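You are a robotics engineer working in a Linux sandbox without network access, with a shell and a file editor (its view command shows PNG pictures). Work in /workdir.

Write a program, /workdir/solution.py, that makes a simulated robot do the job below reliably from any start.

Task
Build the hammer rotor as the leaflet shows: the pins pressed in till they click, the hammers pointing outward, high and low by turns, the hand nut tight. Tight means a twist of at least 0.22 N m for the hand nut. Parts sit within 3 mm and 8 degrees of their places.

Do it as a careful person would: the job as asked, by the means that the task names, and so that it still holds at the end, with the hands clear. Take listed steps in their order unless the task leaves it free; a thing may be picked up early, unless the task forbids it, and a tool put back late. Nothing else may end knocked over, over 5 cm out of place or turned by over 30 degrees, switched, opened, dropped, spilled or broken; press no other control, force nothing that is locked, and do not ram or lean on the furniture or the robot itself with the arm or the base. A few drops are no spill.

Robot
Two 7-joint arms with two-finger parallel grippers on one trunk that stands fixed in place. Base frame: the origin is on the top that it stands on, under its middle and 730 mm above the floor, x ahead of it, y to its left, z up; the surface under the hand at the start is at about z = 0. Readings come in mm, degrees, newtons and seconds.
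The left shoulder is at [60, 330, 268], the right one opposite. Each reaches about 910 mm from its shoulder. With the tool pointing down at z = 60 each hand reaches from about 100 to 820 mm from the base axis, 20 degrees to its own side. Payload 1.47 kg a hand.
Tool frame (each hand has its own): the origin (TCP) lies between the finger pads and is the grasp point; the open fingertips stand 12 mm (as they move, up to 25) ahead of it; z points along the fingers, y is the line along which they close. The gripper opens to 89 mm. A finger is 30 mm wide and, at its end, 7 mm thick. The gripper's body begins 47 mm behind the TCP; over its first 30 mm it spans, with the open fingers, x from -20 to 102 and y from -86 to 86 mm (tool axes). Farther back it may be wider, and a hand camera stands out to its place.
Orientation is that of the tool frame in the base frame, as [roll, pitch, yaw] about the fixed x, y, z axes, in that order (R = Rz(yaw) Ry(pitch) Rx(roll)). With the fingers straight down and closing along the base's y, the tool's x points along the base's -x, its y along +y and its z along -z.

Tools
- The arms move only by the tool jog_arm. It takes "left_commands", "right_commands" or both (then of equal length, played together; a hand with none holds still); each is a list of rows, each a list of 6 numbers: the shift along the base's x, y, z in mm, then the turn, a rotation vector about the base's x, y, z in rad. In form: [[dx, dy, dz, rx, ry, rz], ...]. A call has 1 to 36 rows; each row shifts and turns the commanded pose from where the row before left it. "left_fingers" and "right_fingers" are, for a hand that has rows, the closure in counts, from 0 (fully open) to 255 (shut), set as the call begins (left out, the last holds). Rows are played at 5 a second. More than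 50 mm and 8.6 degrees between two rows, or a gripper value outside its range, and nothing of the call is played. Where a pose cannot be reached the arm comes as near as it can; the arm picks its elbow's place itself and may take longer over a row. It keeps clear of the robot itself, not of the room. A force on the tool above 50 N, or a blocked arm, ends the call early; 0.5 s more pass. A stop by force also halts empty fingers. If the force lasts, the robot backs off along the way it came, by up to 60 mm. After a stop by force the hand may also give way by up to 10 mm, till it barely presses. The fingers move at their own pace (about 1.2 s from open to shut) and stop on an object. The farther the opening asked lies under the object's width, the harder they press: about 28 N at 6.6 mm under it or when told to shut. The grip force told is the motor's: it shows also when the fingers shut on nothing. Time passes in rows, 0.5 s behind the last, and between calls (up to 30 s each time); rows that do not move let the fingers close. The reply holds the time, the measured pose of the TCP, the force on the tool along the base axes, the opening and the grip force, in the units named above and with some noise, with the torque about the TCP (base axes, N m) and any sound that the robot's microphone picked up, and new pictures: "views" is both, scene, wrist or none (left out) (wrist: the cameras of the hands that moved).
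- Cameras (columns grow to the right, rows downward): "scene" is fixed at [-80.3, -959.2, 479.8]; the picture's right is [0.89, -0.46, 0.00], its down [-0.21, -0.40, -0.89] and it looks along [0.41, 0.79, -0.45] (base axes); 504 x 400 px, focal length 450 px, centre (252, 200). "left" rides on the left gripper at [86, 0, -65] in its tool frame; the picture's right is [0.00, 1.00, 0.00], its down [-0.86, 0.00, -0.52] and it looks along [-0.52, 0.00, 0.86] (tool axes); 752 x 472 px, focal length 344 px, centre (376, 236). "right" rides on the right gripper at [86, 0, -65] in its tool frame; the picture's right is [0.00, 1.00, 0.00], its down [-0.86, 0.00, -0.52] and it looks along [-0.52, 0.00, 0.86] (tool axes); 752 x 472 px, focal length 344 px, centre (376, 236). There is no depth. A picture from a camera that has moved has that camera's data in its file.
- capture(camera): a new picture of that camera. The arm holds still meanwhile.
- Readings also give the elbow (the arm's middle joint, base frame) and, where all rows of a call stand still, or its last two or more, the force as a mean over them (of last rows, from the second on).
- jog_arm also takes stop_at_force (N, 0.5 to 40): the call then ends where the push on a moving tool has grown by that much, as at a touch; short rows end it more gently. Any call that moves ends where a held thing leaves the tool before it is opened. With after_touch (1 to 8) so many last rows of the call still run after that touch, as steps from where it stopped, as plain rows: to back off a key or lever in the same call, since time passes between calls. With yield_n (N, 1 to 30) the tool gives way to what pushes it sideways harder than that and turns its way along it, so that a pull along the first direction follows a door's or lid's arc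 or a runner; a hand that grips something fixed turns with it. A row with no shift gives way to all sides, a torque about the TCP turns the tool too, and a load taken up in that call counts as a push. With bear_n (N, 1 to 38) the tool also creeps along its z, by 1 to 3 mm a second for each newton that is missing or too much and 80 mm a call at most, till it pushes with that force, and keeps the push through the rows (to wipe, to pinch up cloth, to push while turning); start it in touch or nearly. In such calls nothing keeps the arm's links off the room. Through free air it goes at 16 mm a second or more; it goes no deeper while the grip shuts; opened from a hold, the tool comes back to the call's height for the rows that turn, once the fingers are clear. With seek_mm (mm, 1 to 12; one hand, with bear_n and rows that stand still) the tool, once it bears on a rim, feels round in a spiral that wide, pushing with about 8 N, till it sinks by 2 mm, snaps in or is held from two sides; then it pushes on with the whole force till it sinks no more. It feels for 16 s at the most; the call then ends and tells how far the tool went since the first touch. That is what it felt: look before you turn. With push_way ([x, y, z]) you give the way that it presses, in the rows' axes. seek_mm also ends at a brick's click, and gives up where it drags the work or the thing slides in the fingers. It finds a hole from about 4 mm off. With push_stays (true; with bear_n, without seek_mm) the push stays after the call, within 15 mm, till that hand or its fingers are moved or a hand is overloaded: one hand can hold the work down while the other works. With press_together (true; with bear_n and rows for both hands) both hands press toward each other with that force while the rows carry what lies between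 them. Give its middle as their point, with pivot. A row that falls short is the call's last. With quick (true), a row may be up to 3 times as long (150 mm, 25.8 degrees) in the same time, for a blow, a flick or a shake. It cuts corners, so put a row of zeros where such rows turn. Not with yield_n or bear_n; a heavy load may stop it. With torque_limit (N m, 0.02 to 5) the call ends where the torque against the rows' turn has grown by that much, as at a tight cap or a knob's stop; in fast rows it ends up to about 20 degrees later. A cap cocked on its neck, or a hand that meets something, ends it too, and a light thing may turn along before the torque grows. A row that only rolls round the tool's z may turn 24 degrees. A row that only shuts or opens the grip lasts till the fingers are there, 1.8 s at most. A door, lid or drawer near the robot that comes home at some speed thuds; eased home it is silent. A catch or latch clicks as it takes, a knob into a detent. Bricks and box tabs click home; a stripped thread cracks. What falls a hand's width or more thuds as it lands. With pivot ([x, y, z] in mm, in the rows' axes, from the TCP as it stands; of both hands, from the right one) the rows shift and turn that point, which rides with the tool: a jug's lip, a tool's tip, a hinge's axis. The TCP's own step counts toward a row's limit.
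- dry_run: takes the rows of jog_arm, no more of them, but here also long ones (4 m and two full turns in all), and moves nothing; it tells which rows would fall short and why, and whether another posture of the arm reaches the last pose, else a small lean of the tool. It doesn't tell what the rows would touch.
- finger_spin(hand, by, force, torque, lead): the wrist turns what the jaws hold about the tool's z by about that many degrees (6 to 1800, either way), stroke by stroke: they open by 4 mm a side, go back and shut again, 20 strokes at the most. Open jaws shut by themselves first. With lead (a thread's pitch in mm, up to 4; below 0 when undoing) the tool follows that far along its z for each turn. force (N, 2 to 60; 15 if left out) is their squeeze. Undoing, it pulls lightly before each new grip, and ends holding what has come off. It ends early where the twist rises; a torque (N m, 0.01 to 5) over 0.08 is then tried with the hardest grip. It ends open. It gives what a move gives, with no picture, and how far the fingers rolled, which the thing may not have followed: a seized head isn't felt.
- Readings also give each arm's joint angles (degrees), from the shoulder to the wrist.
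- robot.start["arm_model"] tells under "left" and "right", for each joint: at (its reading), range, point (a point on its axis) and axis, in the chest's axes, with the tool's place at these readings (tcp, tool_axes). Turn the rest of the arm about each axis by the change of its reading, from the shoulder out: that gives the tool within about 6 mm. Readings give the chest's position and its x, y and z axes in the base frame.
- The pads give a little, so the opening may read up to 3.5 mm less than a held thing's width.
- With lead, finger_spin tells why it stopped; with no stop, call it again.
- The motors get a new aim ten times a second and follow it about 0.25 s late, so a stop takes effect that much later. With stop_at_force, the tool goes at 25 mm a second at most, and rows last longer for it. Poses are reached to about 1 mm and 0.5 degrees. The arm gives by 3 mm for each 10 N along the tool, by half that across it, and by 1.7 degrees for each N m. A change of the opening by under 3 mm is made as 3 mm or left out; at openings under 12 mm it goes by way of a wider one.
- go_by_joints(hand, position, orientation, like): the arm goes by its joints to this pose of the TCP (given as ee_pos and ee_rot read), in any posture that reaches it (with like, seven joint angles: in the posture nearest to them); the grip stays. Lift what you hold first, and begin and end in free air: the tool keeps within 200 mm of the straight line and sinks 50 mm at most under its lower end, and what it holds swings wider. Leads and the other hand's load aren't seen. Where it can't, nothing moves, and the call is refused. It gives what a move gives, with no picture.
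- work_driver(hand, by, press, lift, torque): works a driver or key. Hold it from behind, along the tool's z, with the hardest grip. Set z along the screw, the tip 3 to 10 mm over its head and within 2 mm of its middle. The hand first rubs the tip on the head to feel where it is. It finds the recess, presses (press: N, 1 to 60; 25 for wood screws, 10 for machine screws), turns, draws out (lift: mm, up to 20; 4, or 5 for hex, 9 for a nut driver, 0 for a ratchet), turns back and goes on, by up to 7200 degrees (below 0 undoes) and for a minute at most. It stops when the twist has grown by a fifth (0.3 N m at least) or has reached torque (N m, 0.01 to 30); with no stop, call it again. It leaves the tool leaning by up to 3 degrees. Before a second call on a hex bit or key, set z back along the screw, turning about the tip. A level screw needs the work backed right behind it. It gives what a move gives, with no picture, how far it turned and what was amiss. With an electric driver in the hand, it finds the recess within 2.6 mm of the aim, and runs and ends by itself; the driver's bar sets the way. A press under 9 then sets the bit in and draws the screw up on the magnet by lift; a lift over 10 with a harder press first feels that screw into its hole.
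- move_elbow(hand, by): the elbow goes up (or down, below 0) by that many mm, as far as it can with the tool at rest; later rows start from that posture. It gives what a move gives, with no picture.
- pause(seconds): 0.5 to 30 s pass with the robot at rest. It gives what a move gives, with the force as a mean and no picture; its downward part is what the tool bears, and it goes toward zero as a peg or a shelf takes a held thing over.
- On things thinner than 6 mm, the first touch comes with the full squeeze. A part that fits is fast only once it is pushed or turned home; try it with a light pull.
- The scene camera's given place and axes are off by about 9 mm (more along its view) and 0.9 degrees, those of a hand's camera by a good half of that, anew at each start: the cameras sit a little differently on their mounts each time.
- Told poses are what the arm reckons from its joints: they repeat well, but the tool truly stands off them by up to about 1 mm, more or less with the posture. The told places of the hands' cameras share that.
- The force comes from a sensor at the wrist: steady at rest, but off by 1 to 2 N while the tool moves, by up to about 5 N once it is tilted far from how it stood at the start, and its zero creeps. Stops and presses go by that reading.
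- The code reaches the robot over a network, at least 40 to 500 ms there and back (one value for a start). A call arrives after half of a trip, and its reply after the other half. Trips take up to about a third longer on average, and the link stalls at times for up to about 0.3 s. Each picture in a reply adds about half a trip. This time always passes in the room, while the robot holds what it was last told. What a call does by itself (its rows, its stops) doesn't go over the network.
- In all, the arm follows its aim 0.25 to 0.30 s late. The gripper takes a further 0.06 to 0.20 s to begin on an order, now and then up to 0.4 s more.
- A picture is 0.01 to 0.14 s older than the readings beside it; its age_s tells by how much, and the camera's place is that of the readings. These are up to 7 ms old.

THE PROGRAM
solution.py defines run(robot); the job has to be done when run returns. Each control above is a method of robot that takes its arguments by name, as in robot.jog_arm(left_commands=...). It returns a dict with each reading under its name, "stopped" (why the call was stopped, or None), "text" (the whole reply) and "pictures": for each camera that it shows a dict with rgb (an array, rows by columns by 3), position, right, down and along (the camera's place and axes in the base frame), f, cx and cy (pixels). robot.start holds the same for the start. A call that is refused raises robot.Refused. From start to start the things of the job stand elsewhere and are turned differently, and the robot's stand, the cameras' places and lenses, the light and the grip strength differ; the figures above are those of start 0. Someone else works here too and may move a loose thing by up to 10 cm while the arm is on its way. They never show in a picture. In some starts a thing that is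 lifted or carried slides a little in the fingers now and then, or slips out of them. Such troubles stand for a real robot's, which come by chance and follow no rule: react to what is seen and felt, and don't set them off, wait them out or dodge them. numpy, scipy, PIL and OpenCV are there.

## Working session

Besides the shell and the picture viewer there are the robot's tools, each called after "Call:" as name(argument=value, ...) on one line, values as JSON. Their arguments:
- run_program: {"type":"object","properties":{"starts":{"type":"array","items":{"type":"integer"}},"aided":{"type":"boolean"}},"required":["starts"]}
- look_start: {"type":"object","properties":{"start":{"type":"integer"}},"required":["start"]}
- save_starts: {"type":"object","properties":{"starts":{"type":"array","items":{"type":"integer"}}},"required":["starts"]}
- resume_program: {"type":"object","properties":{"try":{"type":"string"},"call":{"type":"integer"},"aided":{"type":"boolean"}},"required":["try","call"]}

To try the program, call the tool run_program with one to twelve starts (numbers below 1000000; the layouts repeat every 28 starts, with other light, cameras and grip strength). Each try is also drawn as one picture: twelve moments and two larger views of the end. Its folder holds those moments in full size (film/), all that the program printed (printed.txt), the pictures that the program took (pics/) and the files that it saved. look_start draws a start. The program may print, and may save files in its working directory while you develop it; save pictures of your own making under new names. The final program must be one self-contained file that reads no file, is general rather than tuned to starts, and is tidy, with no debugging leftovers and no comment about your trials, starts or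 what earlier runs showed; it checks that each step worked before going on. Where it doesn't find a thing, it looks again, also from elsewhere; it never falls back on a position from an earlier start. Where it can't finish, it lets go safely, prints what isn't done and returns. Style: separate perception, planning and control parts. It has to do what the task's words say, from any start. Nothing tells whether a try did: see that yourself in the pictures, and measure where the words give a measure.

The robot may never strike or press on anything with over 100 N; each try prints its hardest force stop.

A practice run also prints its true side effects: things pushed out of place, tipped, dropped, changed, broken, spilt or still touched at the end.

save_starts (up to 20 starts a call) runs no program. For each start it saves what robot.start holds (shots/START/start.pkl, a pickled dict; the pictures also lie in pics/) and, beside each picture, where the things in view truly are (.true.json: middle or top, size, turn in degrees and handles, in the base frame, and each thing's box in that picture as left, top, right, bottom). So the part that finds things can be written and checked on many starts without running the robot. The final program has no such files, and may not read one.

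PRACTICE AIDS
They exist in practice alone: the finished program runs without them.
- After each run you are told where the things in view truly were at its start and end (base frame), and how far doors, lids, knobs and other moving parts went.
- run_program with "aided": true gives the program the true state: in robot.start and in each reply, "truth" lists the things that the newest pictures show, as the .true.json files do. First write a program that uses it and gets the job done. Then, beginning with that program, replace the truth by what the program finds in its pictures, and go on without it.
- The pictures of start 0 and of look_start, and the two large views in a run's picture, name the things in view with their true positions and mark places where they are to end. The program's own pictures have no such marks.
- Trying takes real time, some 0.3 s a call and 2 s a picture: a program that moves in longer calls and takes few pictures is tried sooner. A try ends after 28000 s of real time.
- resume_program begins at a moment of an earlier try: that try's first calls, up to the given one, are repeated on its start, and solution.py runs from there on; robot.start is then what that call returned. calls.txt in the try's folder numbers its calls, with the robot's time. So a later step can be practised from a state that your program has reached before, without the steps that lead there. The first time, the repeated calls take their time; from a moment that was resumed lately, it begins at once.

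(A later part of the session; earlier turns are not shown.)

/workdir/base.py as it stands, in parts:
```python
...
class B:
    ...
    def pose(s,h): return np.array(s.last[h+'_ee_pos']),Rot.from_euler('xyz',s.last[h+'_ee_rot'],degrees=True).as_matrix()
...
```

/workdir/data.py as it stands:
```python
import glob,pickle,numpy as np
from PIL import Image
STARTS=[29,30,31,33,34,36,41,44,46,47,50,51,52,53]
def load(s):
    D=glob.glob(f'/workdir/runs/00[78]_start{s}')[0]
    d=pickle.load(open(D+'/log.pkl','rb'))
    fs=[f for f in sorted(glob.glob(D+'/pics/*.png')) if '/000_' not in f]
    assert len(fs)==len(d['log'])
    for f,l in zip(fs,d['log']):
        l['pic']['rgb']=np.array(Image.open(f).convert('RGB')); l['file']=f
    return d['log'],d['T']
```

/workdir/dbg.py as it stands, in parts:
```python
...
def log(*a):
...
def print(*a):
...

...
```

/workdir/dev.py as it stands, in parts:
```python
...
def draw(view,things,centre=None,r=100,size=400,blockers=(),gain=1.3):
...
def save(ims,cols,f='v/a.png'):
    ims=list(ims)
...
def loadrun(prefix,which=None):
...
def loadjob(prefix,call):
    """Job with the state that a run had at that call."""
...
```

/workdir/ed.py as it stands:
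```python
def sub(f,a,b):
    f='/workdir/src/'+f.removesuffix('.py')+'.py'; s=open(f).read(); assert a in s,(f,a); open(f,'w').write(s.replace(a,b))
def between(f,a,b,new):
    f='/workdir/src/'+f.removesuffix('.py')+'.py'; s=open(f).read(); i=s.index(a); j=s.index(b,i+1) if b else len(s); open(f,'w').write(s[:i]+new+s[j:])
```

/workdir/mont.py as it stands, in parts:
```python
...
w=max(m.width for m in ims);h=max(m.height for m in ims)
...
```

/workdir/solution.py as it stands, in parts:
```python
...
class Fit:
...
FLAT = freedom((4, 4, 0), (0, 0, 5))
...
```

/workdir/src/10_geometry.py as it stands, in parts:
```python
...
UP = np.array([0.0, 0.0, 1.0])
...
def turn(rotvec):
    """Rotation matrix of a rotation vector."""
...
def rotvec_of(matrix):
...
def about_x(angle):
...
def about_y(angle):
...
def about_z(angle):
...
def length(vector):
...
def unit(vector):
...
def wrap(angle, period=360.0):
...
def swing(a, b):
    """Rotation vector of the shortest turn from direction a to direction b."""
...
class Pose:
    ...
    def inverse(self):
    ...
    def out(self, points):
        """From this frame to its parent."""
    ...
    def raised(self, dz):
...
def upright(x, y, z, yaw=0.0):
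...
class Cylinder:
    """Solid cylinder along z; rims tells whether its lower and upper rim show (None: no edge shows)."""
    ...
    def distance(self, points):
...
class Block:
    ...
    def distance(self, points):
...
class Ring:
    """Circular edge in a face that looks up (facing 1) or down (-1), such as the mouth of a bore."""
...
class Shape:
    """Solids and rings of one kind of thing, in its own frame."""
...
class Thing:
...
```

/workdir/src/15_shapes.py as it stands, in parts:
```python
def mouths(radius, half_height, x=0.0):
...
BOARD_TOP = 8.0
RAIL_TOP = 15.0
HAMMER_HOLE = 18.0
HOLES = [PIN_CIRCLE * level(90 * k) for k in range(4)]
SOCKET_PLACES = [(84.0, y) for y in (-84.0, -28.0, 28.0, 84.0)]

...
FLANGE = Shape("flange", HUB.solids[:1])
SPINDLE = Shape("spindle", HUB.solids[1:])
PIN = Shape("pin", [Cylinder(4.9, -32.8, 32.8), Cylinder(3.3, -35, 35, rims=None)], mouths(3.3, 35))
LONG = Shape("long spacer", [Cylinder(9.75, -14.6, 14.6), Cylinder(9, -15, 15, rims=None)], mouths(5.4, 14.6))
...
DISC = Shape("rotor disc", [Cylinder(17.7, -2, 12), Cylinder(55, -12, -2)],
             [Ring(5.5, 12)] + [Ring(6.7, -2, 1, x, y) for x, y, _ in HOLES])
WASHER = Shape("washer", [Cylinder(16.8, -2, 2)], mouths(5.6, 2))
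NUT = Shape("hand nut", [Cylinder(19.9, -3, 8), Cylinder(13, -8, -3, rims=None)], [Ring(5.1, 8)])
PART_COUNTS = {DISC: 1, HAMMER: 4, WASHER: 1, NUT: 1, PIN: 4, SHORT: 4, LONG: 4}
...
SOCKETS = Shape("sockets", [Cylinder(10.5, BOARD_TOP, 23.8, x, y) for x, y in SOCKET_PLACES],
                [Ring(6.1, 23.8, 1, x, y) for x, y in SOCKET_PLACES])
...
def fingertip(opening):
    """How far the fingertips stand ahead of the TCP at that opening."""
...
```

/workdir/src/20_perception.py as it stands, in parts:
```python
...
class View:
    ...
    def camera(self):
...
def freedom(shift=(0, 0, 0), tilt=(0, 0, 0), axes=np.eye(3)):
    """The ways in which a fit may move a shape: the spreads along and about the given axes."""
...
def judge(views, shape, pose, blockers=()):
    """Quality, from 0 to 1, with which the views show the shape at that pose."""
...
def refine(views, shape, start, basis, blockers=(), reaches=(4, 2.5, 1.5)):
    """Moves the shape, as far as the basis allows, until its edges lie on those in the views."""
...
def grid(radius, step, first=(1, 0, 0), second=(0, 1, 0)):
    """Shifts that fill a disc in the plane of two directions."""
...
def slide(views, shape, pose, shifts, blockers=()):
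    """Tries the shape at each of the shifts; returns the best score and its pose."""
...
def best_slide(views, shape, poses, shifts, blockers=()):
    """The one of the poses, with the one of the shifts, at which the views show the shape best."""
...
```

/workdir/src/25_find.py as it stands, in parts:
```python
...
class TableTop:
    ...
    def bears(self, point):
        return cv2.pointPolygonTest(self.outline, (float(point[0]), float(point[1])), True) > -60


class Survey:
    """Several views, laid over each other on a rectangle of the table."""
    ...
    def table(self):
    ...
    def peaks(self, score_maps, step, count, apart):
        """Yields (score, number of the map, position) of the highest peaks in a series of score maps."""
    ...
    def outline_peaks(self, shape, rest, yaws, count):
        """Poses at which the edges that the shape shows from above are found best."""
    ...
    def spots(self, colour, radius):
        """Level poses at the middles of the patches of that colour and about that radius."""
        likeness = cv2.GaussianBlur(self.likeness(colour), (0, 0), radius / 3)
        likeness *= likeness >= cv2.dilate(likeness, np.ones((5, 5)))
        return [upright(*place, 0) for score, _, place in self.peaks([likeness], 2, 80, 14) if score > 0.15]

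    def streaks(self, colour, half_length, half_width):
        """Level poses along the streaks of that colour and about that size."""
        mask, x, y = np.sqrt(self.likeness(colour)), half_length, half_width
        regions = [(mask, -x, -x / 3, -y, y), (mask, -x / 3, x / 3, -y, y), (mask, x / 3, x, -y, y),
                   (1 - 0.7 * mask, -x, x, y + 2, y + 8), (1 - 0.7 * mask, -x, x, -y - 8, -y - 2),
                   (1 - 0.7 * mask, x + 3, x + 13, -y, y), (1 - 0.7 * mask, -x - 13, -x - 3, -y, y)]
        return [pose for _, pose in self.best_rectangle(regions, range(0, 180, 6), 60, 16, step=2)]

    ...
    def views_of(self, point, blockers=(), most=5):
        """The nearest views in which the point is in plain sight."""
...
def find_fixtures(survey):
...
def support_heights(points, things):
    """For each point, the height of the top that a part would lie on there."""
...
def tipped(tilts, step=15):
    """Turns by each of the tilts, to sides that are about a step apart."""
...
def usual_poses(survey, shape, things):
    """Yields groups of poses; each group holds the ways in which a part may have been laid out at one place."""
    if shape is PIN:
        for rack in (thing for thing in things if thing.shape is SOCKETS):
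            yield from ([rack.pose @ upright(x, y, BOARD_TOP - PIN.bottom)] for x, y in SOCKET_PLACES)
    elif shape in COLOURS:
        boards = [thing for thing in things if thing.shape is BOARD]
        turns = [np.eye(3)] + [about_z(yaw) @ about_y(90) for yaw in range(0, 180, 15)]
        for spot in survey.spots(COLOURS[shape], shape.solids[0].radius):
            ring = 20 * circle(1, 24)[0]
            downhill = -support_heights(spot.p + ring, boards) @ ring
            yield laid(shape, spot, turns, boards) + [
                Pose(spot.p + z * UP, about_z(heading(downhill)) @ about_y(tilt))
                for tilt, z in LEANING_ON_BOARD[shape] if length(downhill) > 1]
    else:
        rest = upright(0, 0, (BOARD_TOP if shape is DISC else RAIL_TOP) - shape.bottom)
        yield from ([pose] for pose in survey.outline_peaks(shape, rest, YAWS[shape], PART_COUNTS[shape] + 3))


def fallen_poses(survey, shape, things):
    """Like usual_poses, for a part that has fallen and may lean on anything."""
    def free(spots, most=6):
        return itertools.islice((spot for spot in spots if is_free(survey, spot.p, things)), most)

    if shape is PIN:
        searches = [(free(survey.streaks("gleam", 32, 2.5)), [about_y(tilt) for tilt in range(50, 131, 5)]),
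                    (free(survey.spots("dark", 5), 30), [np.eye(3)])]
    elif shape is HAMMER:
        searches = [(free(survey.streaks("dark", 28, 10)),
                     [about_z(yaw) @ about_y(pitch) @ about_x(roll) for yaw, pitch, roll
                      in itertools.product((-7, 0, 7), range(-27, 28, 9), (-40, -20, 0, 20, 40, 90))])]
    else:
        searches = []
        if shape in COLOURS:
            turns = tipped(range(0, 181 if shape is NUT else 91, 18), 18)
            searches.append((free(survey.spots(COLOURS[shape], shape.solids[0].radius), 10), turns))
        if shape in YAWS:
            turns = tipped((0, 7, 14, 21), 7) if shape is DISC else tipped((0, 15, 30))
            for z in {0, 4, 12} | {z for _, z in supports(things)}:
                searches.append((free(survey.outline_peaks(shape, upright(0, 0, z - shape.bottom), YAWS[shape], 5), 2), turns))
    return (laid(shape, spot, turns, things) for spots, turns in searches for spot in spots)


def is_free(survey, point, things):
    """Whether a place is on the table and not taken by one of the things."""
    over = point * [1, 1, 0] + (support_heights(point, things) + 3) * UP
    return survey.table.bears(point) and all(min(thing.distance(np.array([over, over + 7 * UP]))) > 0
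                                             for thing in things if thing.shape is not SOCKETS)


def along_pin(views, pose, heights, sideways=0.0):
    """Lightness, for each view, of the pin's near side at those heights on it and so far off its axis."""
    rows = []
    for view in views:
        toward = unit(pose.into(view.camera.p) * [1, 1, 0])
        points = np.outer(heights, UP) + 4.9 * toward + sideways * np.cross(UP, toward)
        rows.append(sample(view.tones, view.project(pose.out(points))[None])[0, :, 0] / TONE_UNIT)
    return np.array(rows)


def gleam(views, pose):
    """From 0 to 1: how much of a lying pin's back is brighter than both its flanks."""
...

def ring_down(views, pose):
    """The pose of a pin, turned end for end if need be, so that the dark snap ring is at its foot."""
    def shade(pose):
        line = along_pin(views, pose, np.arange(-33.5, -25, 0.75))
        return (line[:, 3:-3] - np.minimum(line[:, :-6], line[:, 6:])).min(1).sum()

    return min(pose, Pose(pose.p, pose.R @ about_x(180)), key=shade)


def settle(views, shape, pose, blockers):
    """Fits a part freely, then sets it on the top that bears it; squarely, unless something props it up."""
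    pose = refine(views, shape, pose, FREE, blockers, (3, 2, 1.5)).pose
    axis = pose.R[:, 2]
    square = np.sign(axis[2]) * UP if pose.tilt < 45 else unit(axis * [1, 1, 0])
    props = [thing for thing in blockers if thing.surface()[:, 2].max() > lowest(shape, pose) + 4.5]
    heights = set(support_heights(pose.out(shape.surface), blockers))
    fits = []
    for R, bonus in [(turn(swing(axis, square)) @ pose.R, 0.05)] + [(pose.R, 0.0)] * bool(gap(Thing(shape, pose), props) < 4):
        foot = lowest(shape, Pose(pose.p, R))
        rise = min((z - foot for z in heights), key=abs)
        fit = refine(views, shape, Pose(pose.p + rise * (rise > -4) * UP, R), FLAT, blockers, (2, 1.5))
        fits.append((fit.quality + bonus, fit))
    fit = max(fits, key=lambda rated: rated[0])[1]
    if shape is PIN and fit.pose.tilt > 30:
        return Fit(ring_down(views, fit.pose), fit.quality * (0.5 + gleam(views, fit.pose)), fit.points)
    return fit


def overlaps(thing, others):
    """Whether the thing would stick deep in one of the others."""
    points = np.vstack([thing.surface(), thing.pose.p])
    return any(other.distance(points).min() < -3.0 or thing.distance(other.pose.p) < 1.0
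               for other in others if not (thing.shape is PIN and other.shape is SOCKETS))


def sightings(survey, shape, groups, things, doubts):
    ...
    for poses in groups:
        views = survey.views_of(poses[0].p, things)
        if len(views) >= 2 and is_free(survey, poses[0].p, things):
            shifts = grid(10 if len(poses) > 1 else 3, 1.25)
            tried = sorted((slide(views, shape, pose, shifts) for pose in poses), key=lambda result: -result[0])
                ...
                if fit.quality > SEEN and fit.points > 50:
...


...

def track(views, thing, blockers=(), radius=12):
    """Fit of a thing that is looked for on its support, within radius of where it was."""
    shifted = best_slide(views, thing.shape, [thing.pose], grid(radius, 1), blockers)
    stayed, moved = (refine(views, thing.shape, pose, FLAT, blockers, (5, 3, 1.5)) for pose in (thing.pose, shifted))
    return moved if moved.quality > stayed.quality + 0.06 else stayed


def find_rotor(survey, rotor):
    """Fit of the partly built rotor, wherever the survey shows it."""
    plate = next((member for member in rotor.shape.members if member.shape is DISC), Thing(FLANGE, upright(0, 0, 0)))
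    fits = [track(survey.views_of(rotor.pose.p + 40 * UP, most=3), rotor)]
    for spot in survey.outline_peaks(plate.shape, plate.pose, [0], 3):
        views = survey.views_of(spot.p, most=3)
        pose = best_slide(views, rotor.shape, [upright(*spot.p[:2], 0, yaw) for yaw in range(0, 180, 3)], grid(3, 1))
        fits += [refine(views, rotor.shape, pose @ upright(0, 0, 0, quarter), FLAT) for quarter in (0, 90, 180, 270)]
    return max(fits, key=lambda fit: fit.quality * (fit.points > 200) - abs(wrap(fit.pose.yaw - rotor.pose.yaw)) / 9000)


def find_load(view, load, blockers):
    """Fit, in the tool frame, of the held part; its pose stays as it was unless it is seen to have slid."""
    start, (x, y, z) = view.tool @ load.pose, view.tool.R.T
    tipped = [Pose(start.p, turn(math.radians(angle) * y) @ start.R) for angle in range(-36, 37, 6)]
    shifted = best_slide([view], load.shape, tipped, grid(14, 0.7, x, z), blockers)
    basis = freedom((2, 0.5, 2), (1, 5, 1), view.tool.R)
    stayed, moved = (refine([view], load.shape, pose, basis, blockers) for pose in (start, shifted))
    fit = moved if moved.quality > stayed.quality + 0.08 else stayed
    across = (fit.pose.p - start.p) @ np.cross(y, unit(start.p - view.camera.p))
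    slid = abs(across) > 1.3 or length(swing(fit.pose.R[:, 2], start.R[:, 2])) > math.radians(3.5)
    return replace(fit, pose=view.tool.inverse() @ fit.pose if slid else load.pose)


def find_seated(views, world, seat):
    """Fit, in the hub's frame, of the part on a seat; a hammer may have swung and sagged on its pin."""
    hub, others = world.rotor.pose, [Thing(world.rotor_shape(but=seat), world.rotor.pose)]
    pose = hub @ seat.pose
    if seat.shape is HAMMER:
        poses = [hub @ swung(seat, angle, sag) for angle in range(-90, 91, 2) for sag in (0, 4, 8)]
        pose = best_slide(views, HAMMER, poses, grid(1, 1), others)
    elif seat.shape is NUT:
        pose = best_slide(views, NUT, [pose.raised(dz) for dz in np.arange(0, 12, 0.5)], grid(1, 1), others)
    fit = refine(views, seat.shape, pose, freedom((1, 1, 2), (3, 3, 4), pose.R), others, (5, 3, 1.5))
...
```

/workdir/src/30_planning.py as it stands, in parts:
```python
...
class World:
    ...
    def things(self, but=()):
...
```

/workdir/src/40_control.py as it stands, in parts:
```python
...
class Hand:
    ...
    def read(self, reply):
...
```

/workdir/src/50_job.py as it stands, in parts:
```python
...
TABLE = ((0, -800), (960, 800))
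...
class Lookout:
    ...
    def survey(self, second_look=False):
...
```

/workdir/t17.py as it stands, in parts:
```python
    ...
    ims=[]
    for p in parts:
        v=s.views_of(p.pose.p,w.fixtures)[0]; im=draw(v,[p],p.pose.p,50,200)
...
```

View /workdir/v/a.png

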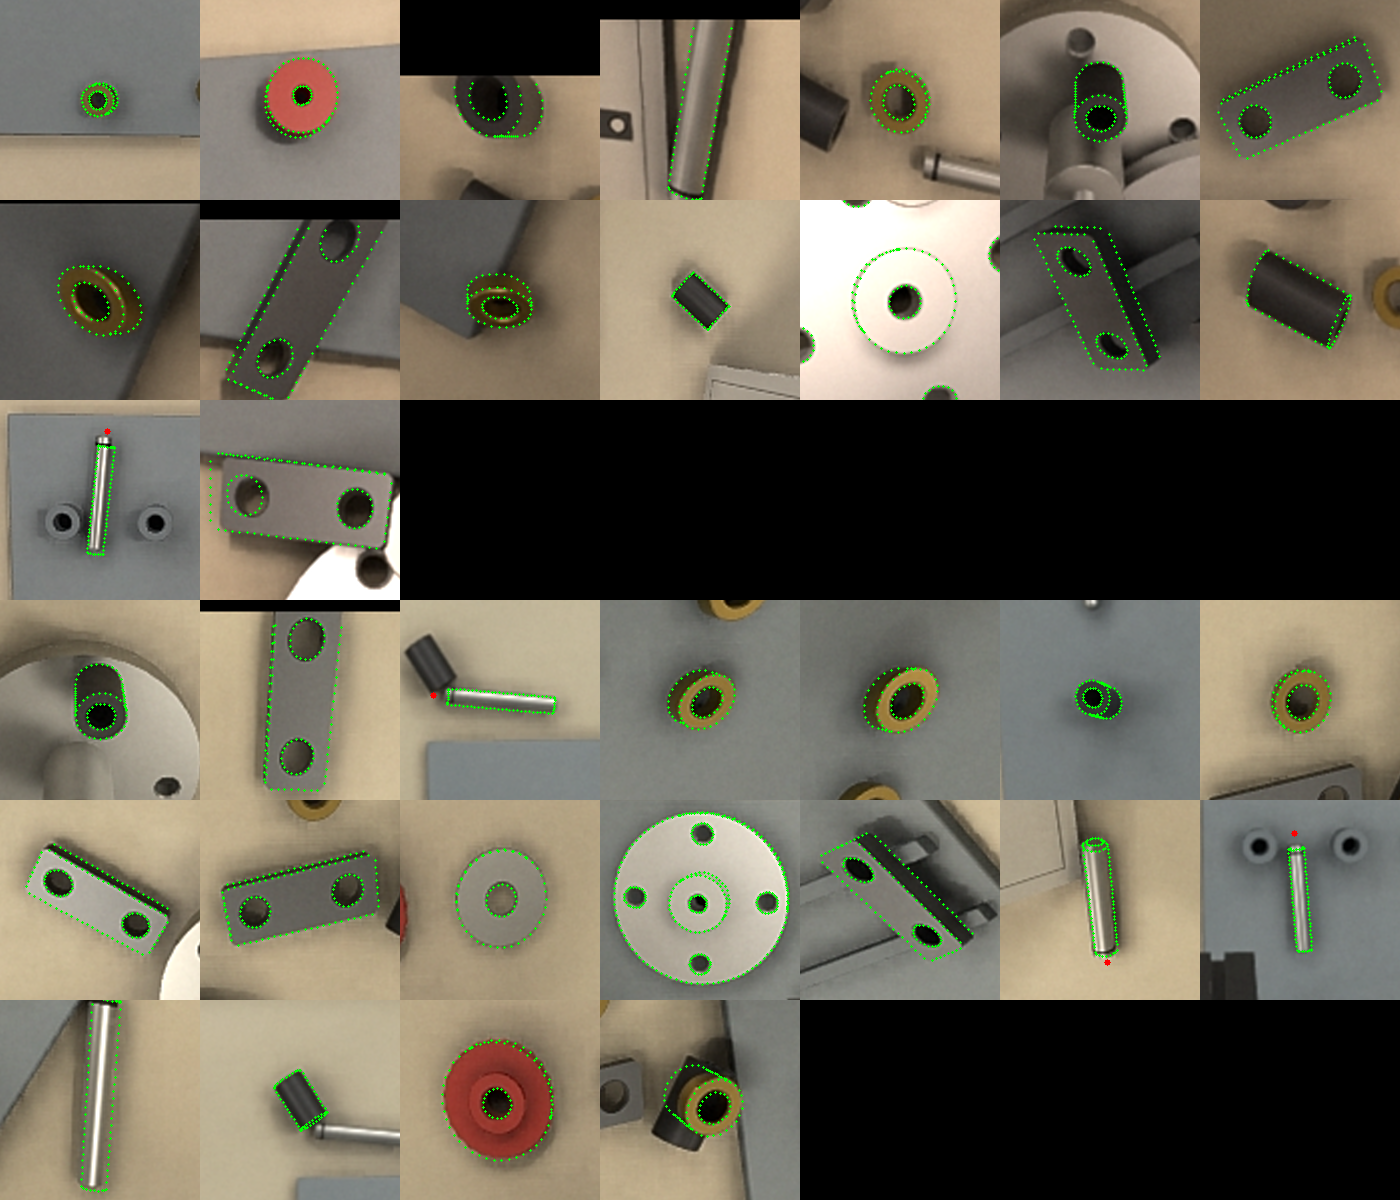

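```bash
cd /workdir && python3 - <<'E'
from ed import *
sub('15_shapes','''PIN = Shape("pin", [Cylinder(4.9, -32.8, 32.8), Cylinder(3.3, -35, 35, rims=None)], mouths(3.3, 35))''',
'''PIN = Shape("pin", [Cylinder(4.9, SNAP_RING, 32.8), Cylinder(3.3, -35, 35)])''')
sub('15_shapes','HAMMER_HOLE = 18.0\n','HAMMER_HOLE = 18.0\nSNAP_RING = -29.3\n')
sub('15_shapes','''[Cylinder(19.9, -3, 8), Cylinder(13, -8, -3, rims=None)], [Ring(5.1, 8)])''','''[Cylinder(19.9, -3, 8), Cylinder(9.3, -8, -3)], mouths(5.1, 8))''')
between('25_find','def ring_down','def settle','''def ring_down(views, pose, blockers):
    """The pose of a pin, turned end for end if need be, at which the dark snap ring shows at its foot."""
    def merit(pose):
        line = along_pin(views, pose, SNAP_RING + np.arange(-3, 3.1, 0.75))
        shade = (np.minimum(line[:, :3].max(1), line[:, -3:].max(1)) - line[:, 3:-3].min(1)).mean()
        return shade + judge(views, PIN, pose, blockers).quality

    shifts = np.outer(np.arange(-7, 7.1, 0.5), pose.R[:, 2]) * (pose.tilt > 30)
    return max((slide(views, PIN, Pose(pose.p, pose.R @ about_x(flip)), shifts, blockers)[1] for flip in (0, 180)), key=merit)


''')
sub('25_find','''    if shape is PIN and fit.pose.tilt > 30:
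        return Fit(ring_down(views, fit.pose), fit.quality * (0.5 + gleam(views, fit.pose)), fit.points)
    return fit''','''    if shape is not PIN:
        return fit
    if fit.pose.tilt > 30:
        return Fit(ring_down(views, fit.pose, blockers), fit.quality * (0.5 + gleam(views, fit.pose)), fit.points)
    if any(thing.shape is SOCKETS and thing.distance(fit.pose.p - 25 * UP) < 0 for thing in blockers):
        return replace(fit, quality=1.3 * fit.quality)
    return replace(fit, pose=ring_down(views, fit.pose, blockers))''')
sub('25_find','''        turns = [np.eye(3)] + [about_z(yaw) @ about_y(90) for yaw in range(0, 180, 15)]''',
'''        turns = tipped((0, 90, 180)) if shape is NUT else tipped((0, 90))[:14]''')
sub('25_find','self.peaks([likeness], 2, 80, 14)','self.peaks([likeness], 2, 300, 14)')
sub('25_find','range(0, 180, 6), 60, 16, step=2','range(0, 180, 6), 300, 16, step=2')
between('25_find','def is_free(','def along_pin','''def is_free(survey, point, things):
    """Whether a place is on the table, in sight, and not taken by one of the things."""
    over = point * [1, 1, 0] + np.outer(support_heights(point, things) + np.array([3, 10]), UP)
    return (survey.table.bears(point) and len(survey.views_of(over[1], things)) >= 2
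            and all(thing.distance(over).min() > 0 for thing in things if thing.shape is not SOCKETS))


''')
sub('25_find','''        views = survey.views_of(poses[0].p, things)
        if len(views) >= 2 and is_free(survey, poses[0].p, things):
            shifts = grid(''','''        if is_free(survey, poses[0].p, things):
            views, shifts = survey.views_of(poses[0].p, things), grid(''')
E
sed -i 's/^    for p in parts:$/    for p in [p for p in parts if p.shape in (PIN,NUT,WASHER) or 3<p.pose.tilt<30]:/' t17.py
(python3 t17.py 020_start59 019_start5 > v/o1.txt 2>&1 &  python3 t17.py 020_start80 020_start25 >v/o2.txt 2>&1; wait); cat v/o1.txt v/o2.txt | tr -s ' ' | grep -v spacer;  python3 mont.py v/a.png 1 1 0 v/020_start59.png v/020_start80.png
```

```text
rotor d 0s hammer 0s washer 0s hand nu 0s pin 0s short s 0s long sp 0s rotor d 2s hammer 4s washer 1s hand nu 0s pin 0s short s 1s long sp 7s rotor d 17s hammer 9s washer 2s pin 3s 
 rotor disc [ 350 -163 25] T13 m0.67 | next
 hammer [264 -53 4] T0 m0.73 [ 281 -246 12] T0 m0.70 [ 399 -212 13] T17 m0.66 [ 244 -295 19] T0 m0.66 | next
 washer | next
 hand nut [ 443 -387 16] T0 m0.75 | next
 pin [ 537 -197 5] T90 m0.65 [465 313 13] T90 m0.61 [434 -29 5] T90 m0.56 [828 314 16] T90 m0.43 | next [830 315 5] T90 m0.30
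rotor d 0s hammer 0s washer 0s hand nu 0s pin 0s short s 0s long sp 0s rotor d 2s hammer 4s washer 1s hand nu 1s pin 0s short s 2s long sp 6s pin 3s 
 rotor disc [ 343 -453 20] T0 m0.63 | next
 hammer [ 254 -661 19] T0 m0.66 [ 244 -605 19] T0 m0.62 [ 225 -495 19] T0 m0.62 [ 235 -550 19] T0 m0.61 | next [ 230 -625 19] T0 m0.38
 washer [ 360 -628 18] T0 m0.76 | next
 hand nut [ 434 -641 16] T0 m0.77 | next
 pin [451 134 43] T0 m0.56 | next
rotor d 0s hammer 0s washer 0s hand nu 0s pin 0s short s 0s long sp 0s rotor d 2s hammer 4s washer 1s hand nu 1s pin 0s short s 1s long sp 7s hammer 10s washer 3s pin 5s short s 0s 
 rotor disc [ 431 -453 20] T0 m0.73 | next
 hammer [487 -37 4] T0 m0.80 [ 286 -168 4] T0 m0.76 [278 -33 4] T0 m0.74 [ 253 -374 19] T0 m0.69 | next [ 273 -391 19] T0 m0.40
 washer [ 355 -233 2] T0 m0.74 | next [449 67 10] T0 m0.34
 hand nut [ 409 -219 8] T0 m0.73 | next
 pin [538 223 5] T90 m0.67 [583 -25 5] T90 m0.60 [415 208 13] T90 m0.60 [417 8 5] T90 m0.58 | next [417 8 12] T90 m0.49
rotor d 0s hammer 0s washer 0s hand nu 0s pin 0s short s 0s long sp 0s rotor d 2s hammer 4s washer 1s hand nu 0s pin 0s short s 2s long sp 3s short s 2s 
 rotor disc [679 4 20] T0 m0.57 | next
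 hammer [ 746 -110 19] T0 m0.60 [ 802 -110 19] T0 m0.57 [ 690 -110 19] T0 m0.55 [ 857 -110 19] T0 m0.52 | next [ 708 -129 19] T0 m0.35
 washer [844 0 17] T0 m0.64 | next
 hand nut [881 110 16] T0 m0.64 | next
 pin [186 106 43] T0 m0.61 [131 101 43] T0 m0.61 [298 117 43] T0 m0.60 [242 111 43] T0 m0.57 | next
```

View /workdir/v/a.png

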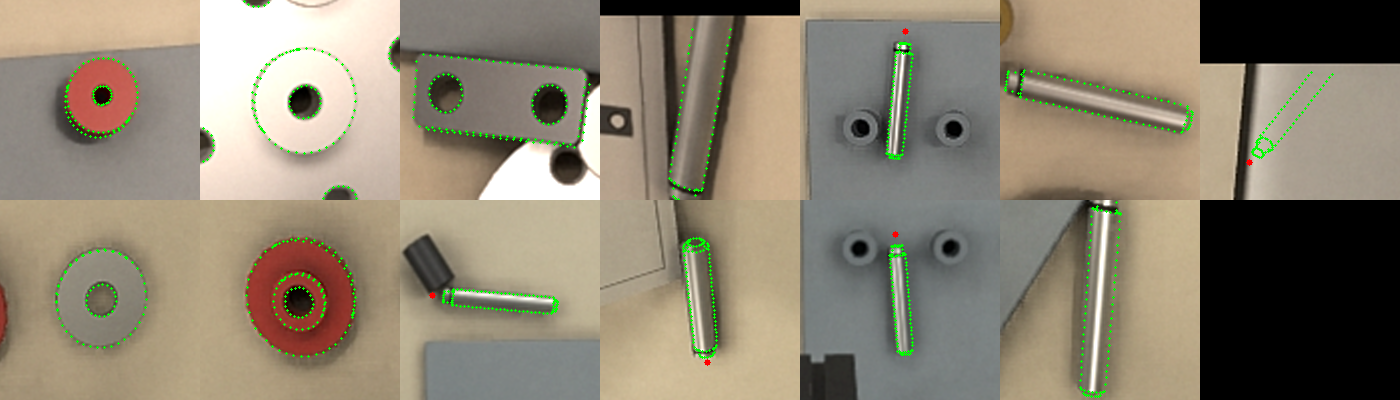

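```bash
cd /workdir && cat > t18.py <<'E'
from dev import *
import pickle,dev
for run,P in (('019_start5',(483,68)),('020_start59',(406,192))):
    R=pickle.load(open(f'runs/{run}/rec.pkl','rb'))['rec']
    ns=[r['n'] for r in R if r['tag']=='view']; d=[r['n'] for r in R if r['tag'] in('dropped','recover')][0]
    V=list(loadrun(run,[n for n in ns if n>d][:19]).values())
    job=loadjob(run,d); w=job.world; s=Survey(V,*TABLE); w.fixtures=w.body+find_fixtures(s); things=w.fixtures+[w.rotor]
    print([(p.p[:2].round(),round(p.yaw)) for p in s.streaks('gleam',32,2.5) if is_free(s,p.p,things)][:7])
    ims=[]
    for poses in fallen_poses(s,PIN,things):
        if length(poses[0].p[:2]-P)<20:
            views=s.views_of(poses[0].p,things)
            tried=sorted((slide(views,PIN,p,grid(10,1.25)) for p in poses),key=lambda r:-r[0])
            for sc,p in tried[:3]:
                f=settle(views,PIN,p,things); print(round(sc,2),p.p,round(p.tilt),'->',f.pose.p,f.pose.R[:,2],round(f.quality,2),gleam(views,f.pose).round(2),[t.shape.name for t in things if overlaps(Thing(PIN,f.pose),[t])])
            f=settle(views,PIN,tried[0][1],things)
            ims+=[draw(v,[Thing(PIN,f.pose)],f.pose.p,60,280) for v in views]
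    if ims: save(ims[:5],5,f'v/{run}.png')
E
python3 t18.py; python3 mont.py v/a.png 1 1 0 v/019_start5.png v/020_start59.png
```

```text
[(array([486.,  66.]), 36), (array([768., 482.]), 84), (array([796., 266.]), 96), (array([ 770., -276.]), 162), (array([ 680., -374.]), 96), (array([ 218., -464.]), 6), (array([472.,  54.]), 42)]
0.42 [484.75  72.25  13.16] 75 -> [483.14  70.22  12.9 ] [-0.8  -0.61  0.  ] 0.22 0.07 []
0.42 [483.5   72.25  10.46] 80 -> [483.1   70.23  12.85] [-0.8 -0.6  0. ] 0.22 0.07 []
0.41 [483.5   71.     4.83] 90 -> [483.01  70.16  12.83] [-0.8 -0.6  0. ] 0.22 0.07 []
[(array([462., 318.]), 174), (array([ 538., -198.]), 72), (array([434., -28.]), 120), (array([828., 318.]), 48), (array([578.,  12.]), 84), (array([810., 310.]), 84), (array([ 816., -272.]), 102)]
```

View /workdir/v/a.png

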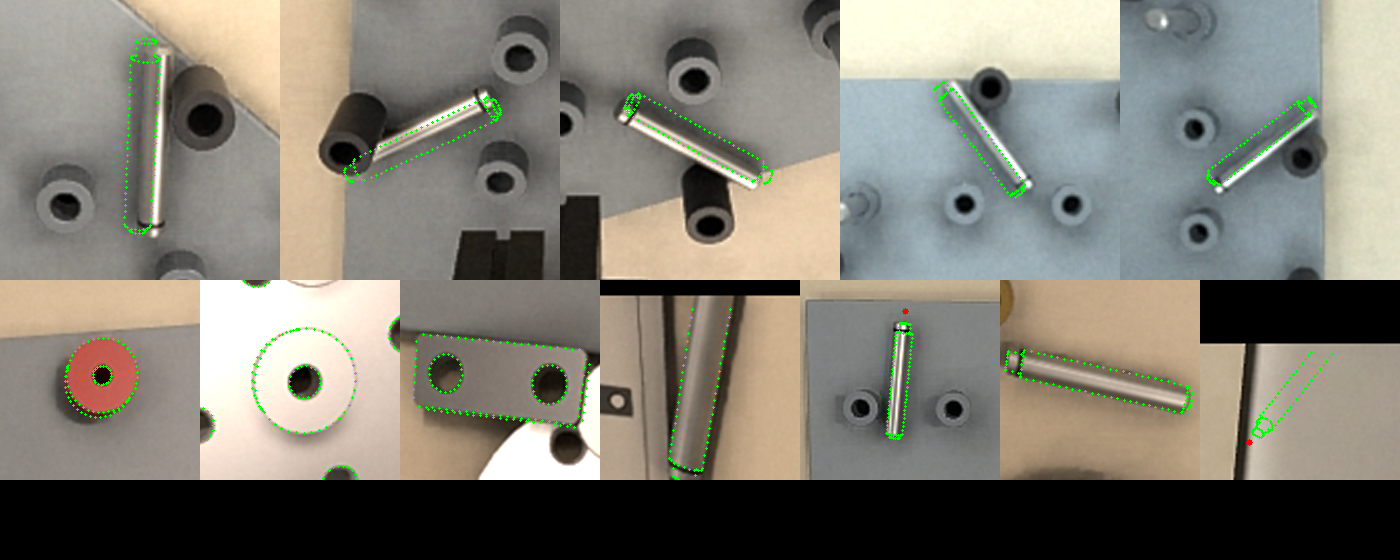

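```bash
cd /workdir && python3 - <<'E'
from ed import *
sub('25_find','''        searches = [(free(survey.streaks("gleam", 32, 2.5)), [about_y(tilt) for tilt in range(50, 131, 5)]),
                    (free(survey.spots("dark", 5), 30), [np.eye(3)])]''','''        searches = [(free(survey.streaks("gleam", 32, 2.5)), [about_y(tilt) for tilt in range(50, 131, 5)])]
        searches += [(free(survey.outline_peaks(PIN, upright(0, 0, z - PIN.bottom), [0], 20)), [np.eye(3)])
                     for z in (0, BOARD_TOP)]''')
sub('25_find','''            views, shifts = survey.views_of(poses[0].p, things), grid(10 if len(poses) > 1 else 3, 1.25)''',
'''            views = survey.views_of(poses[0].p, things)
            shifts = grid(10 if len(poses) > 1 and shape is not PIN else 2.6, 1.25)''')
between('25_find','''    if shape is not PIN:
        return fit''','def overlaps','''    in_socket = any(thing.shape is SOCKETS and thing.distance(fit.pose.p - 25 * UP) < 0 for thing in blockers)
    if shape is PIN and not in_socket:
        fit = judge(views, PIN, ring_down(views, fit.pose, blockers), blockers)
    return allow_for_shine(views, shape, fit)


''')
sub('25_find','''def ring_down(''','''def allow_for_shine(views, shape, fit):
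    """A pin mirrors what is round it, so that its outline is faint; when it lies, its gleam tells more."""
    if shape is not PIN:
        return fit
    return replace(fit, quality=fit.quality * (0.6 + gleam(views, fit.pose) if fit.pose.tilt > 30 else 1.3))


def ring_down(''')
between('25_find','def track(','def find_seated','''def track(views, thing, blockers=(), radius=12):
    """Fit of a thing that is looked for on its support, within radius of where it was."""
    shifted = best_slide(views, thing.shape, [thing.pose], grid(radius, 1), blockers)
    stayed, moved = (allow_for_shine(views, thing.shape, refine(views, thing.shape, pose, FLAT, blockers, (5, 3, 1.5)))
                     for pose in (thing.pose, shifted))
    return moved if moved.quality > stayed.quality + 0.06 else stayed


def find_rotor(survey, rotor):
    """Fit of the partly built rotor, wherever the survey shows it; its spindle tells it from the loose disc."""
    def merit(fit):
        views = survey.views_of(fit.pose.p + 40 * UP, most=3)
        spindle = judge(views, SPINDLE, fit.pose, [Thing(rotor.shape, fit.pose)])
        change = length(fit.pose.p - rotor.pose.p) / 2000 + abs(wrap(fit.pose.yaw - rotor.pose.yaw)) / 9000
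        return (fit.quality + 0.5 * spindle.quality) * (fit.points > 200) - change

    plate = next((member for member in rotor.shape.members if member.shape is DISC), Thing(FLANGE, upright(0, 0, 0)))
    fits = [track(survey.views_of(rotor.pose.p + 40 * UP, most=3), rotor)]
    for spot in survey.outline_peaks(plate.shape, plate.pose, [0], 3):
        views = survey.views_of(spot.p, most=3)
        pose = best_slide(views, rotor.shape, [upright(*spot.p[:2], 0, yaw) for yaw in range(0, 180, 3)], grid(3, 1))
        fits += [refine(views, rotor.shape, pose @ upright(0, 0, 0, quarter), FLAT) for quarter in (0, 90, 180, 270)]
    return max(fits, key=merit)


def find_load(view, load, blockers):
    """Fit, in the tool frame, of the held part; the farther it seems to have slid, the plainer that has to be."""
    start, (x, y, z) = view.tool @ load.pose, view.tool.R.T
    pads = view.tool.p + (fingertip(view.opening) - 6) * z

    def slip(fit):
        across = (fit.pose.p - start.p) @ np.cross(y, unit(start.p - view.camera.p))
        return abs(across), math.degrees(length(swing(fit.pose.R[:, 2], start.R[:, 2])))

    def merit(fit):
        return (fit.quality - 0.3) * min(fit.points / max(stayed.points, 1), 1) - 0.008 * sum(slip(fit))

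    basis = freedom((1.5, 0.5, 2), (1, 3, 1), view.tool.R)
    stayed, fits = refine([view], load.shape, start, basis, blockers), []
    for angle in range(-32, 33, 8):
        R = turn(math.radians(angle) * y)
        _, pose = slide([view], load.shape, Pose(pads + R @ (start.p - pads), R @ start.R), grid(9, 0.7, x / 2, z), blockers)
        fits.append(refine([view], load.shape, pose, basis, blockers))
    moved = max(fits, key=merit)
    fit = moved if merit(moved) > merit(stayed) + 0.06 else stayed
    shift, angle = slip(fit)
    return replace(fit, pose=view.tool.inverse() @ fit.pose if shift > 1.3 or angle > 4.5 else load.pose)


''')
E
cat > t19.py <<'E'
from dev import *
import re
for run in sys.argv[1:]:
    L=open(glob.glob(f'runs/{run}')[0]+'/log.txt').read().split('\n')
    jobs=[(int(L[i-1].split()[0]),l) for i,l in enumerate(L) if (l.startswith('  # load') or l.startswith('  # track pin') or l.startswith('  # track hand nut')) and L[i-1][0].isdigit()]
    V=loadrun(run,[n for n,_ in jobs]); out=[]
    for n,l in jobs:
        v=V[n]; old=re.search(r'q0\.\d+',l).group()
        if 'load' in l:
            ld=Thing(v.load.shape,v.tool.inverse()@v.load.pose); f=find_load(v,ld,[v.rotor]); s='L %s %s>%.2f'%(ld.shape.name[:3],old,f.quality)
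            if f.pose is not ld.pose: s+=' SLID %s %d'%((f.pose.p-ld.pose.p).round(1),np.degrees(rotvec_of(f.pose.R@ld.pose.R.T))[1])
            g=find_load(v,Thing(ld.shape,ld.pose.raised(-4)),[v.rotor]); e=g.pose.p-ld.pose.p
            if length(e)>1.5: s+=' TEST%s'%e.round(1)
        else:
            sh=PIN if 'pin' in l else NUT; tip=v.tool.out([0,0,90]); p=min([p for p in v.parts if p.shape is sh],key=lambda p:length(p.pose.p-tip))
            f=track([v],p,[t for t in v.things if t is not p]); s='T %s %s>%.2f %.1f'%(sh.name[:3],old,f.quality,length(f.pose.p-p.pose.p))
        out.append(s)
    print(run,'; '.join(out))
E
(python3 t17.py 020_start59 019_start5 020_start80 > v/o1.txt 2>&1 &  python3 t19.py 020_start82 019_start1 019_start2 >v/o2.txt 2>&1; wait); grep -E "^ +pin|Error" v/o1.txt| tr -s ' '; cat v/o2.txt | tr -s ' '
```

```text
 pin [406 193 43] T0 m0.83 [ 537 -197 5] T90 m0.75 [434 -29 5] T90 m0.70 [ 537 -197 12] T90 m0.47 | next [ 629 -762 35] T0 m0.46
 pin [451 134 43] T0 m0.56 [484 66 13] T90 m0.48 | next
 pin [538 223 5] T90 m0.77 [417 8 5] T90 m0.67 [583 -26 5] T90 m0.66 [415 209 13] T90 m0.61 | next [537 220 20] T90 m0.43
020_start82 T pin q0.70>0.92 1.4; L pin q0.60>0.56 TEST[-1.7 -0.2 1.8]; T pin q0.52>0.67 0.2; L pin q0.65>0.58; T pin q0.64>0.82 0.3; L pin q0.62>0.56 TEST[-1. -0. 1.2]; T pin q0.64>0.82 0.1; L pin q0.58>0.54 TEST[-1.3 0. 1.1]; L sho q0.62>0.62 TEST[-1.4 -0.2 1.1]; L sho q0.67>0.67; L lon q0.64>0.64 TEST[-1.7 -0.2 0.7]; L lon q0.66>0.67; L ham q0.73>0.73; L ham q0.77>0.77; L ham q0.60>0.60; L ham q0.62>0.63 TEST[-1.5 -0.2 1.3]; L lon q0.67>0.67 TEST[-1.1 -0.2 1. ]; L lon q0.67>0.67; L sho q0.68>0.68 TEST[-1.1 0.1 1.2]; L sho q0.61>0.61; L rot q0.66>0.67; L was q0.64>0.64 TEST[-1.3 0.1 1.3]; T han q0.79>0.80 0.6; L han q0.68>0.69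 TEST[-1.1 -0.1 1.4]
019_start1 T pin q0.68>0.87 0.2; L pin q0.53>0.51 TEST[-1.1 -0. 1.2]; T pin q0.67>0.87 0.2; L pin q0.66>0.61; T pin q0.58>0.74 0.2; L pin q0.63>0.59 TEST[-0.8 -0.1 1.6]; T pin q0.65>0.82 0.6; L pin q0.63>0.59 TEST[-0.8 0.2 1.7]; L sho q0.60>0.60; L sho q0.65>0.70; L lon q0.69>0.70; L lon q0.63>0.63 SLID [-0.9 -0.2 -2.1] 0 TEST[ 0. 0. -4.]; L ham q0.81>0.81; L ham q0.73>0.73; L ham q0.59>0.59; L ham q0.63>0.63 TEST[-1.8 -0.3 1.8]; L lon q0.65>0.65; L lon q0.66>0.65; L sho q0.66>0.74
019_start2 T pin q0.71>0.92 0.9; L pin q0.57>0.55; T pin q0.70>0.90 0.5; L pin q0.61>0.58; T pin q0.71>0.92 0.8; L pin q0.64>0.64; T pin q0.61>0.76 0.7; L pin q0.57>0.57; L sho q0.71>0.71; L sho q0.70>0.70 TEST[-1.5 -0.4 1.5]; L lon q0.67>0.67; L lon q0.66>0.66 TEST[-1.3 -0.3 0.9]; L ham q0.67>0.66; L ham q0.79>0.80 SLID [-0. -0. -2.2] 0 TEST[ 0. -0. -2.3]; L ham q0.66>0.73 TEST[ 0.4 0.2 -2. ]; L ham q0.79>0.79 TEST[ 0.7 -0.3 -2.7]; L lon q0.72>0.71 TEST[ 0. -0.3 -1.6]; L lon q0.76>0.76; L sho q0.63>0.63 TEST[-1.4 -0.1 1.6]
```

```bash
cd /workdir && python3 - <<'E'
from ed import *
sub('25_find','''        searches = [(free(survey.streaks("gleam", 32, 2.5)), [about_y(tilt) for tilt in range(50, 131, 5)])]''',
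'''        streaks = [spot @ upright(0, aside, 0) for spot in free(survey.streaks("gleam", 32, 2.5)) for aside in (-4, 0, 4)]
        searches = [(streaks, [about_y(tilt) for tilt in range(50, 131, 5)])]''')
sub('25_find','True) > -60','True) > 5')
sub('25_find','''    over = point * [1, 1, 0] + np.outer(support_heights(point, things) + np.array([3, 10]), UP)
    return (survey.table.bears(point) and len(''','''    height = support_heights(point, things)
    over = point * [1, 1, 0] + np.outer([height + 3, height + 10], UP)
    return ((height > 0 or survey.table.bears(point)) and len(''')
sub('25_find','''thing.distance(other.pose.p) < 1.0''','''thing.distance(other.pose.p) < (6 if other.shape is thing.shape else 1)''')
sub('25_find','''    start, (x, y, z) = view.tool @ load.pose, view.tool.R.T
    pads = view.tool.p + (fingertip(view.opening) - 6) * z
''','''    start, y = view.tool @ load.pose, view.tool.R[:, 1]
    x, pads = unit(np.cross(y, UP)), view.tool.out([0, 0, fingertip(view.opening) - 6])
''')
sub('25_find','freedom((1.5, 0.5, 2), (1, 3, 1), view.tool.R)','freedom((0.3, 0.5, 2), (1, 3, 1), np.column_stack([x, y, UP]))')
sub('25_find','grid(9, 0.7, x / 2, z)','grid(10, 0.7, x / 12, UP)')
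E
(python3 t17.py 020_start59 019_start5 020_start80 > v/o1.txt 2>&1 &  python3 t19.py 020_start82 019_start2 >v/o2.txt 2>&1; wait); grep -E "^ +pin|Error" v/o1.txt| tr -s ' '; cat v/o2.txt | tr ';' '\n' | grep -E "SLID|TEST|Error" | tr -s ' ' | tr '\n' ';'
```

```text
 pin [406 193 43] T0 m0.83 [ 537 -197 5] T90 m0.75 [434 -29 5] T90 m0.70 [466 313 13] T90 m0.70 | next [ 629 -762 35] T0 m0.46
 pin [451 134 43] T0 m0.56 [484 66 13] T90 m0.48 | next
 pin [538 224 5] T90 m0.78 [415 208 13] T90 m0.69 [417 8 5] T90 m0.67 [583 -26 5] T90 m0.66 | next [418 6 17] T90 m0.47
 L pin q0.65>0.56 TEST[-0.8 0.3 1.2]; L ham q0.79>0.80 SLID [-0.1 -0. -2.2] 0 TEST[ 0. -0. -2.2]; L ham q0.66>0.72 TEST[ 0.6 0.2 -2.2]; L ham q0.79>0.73 TEST[ 0.5 -0.3 -2.5];
```

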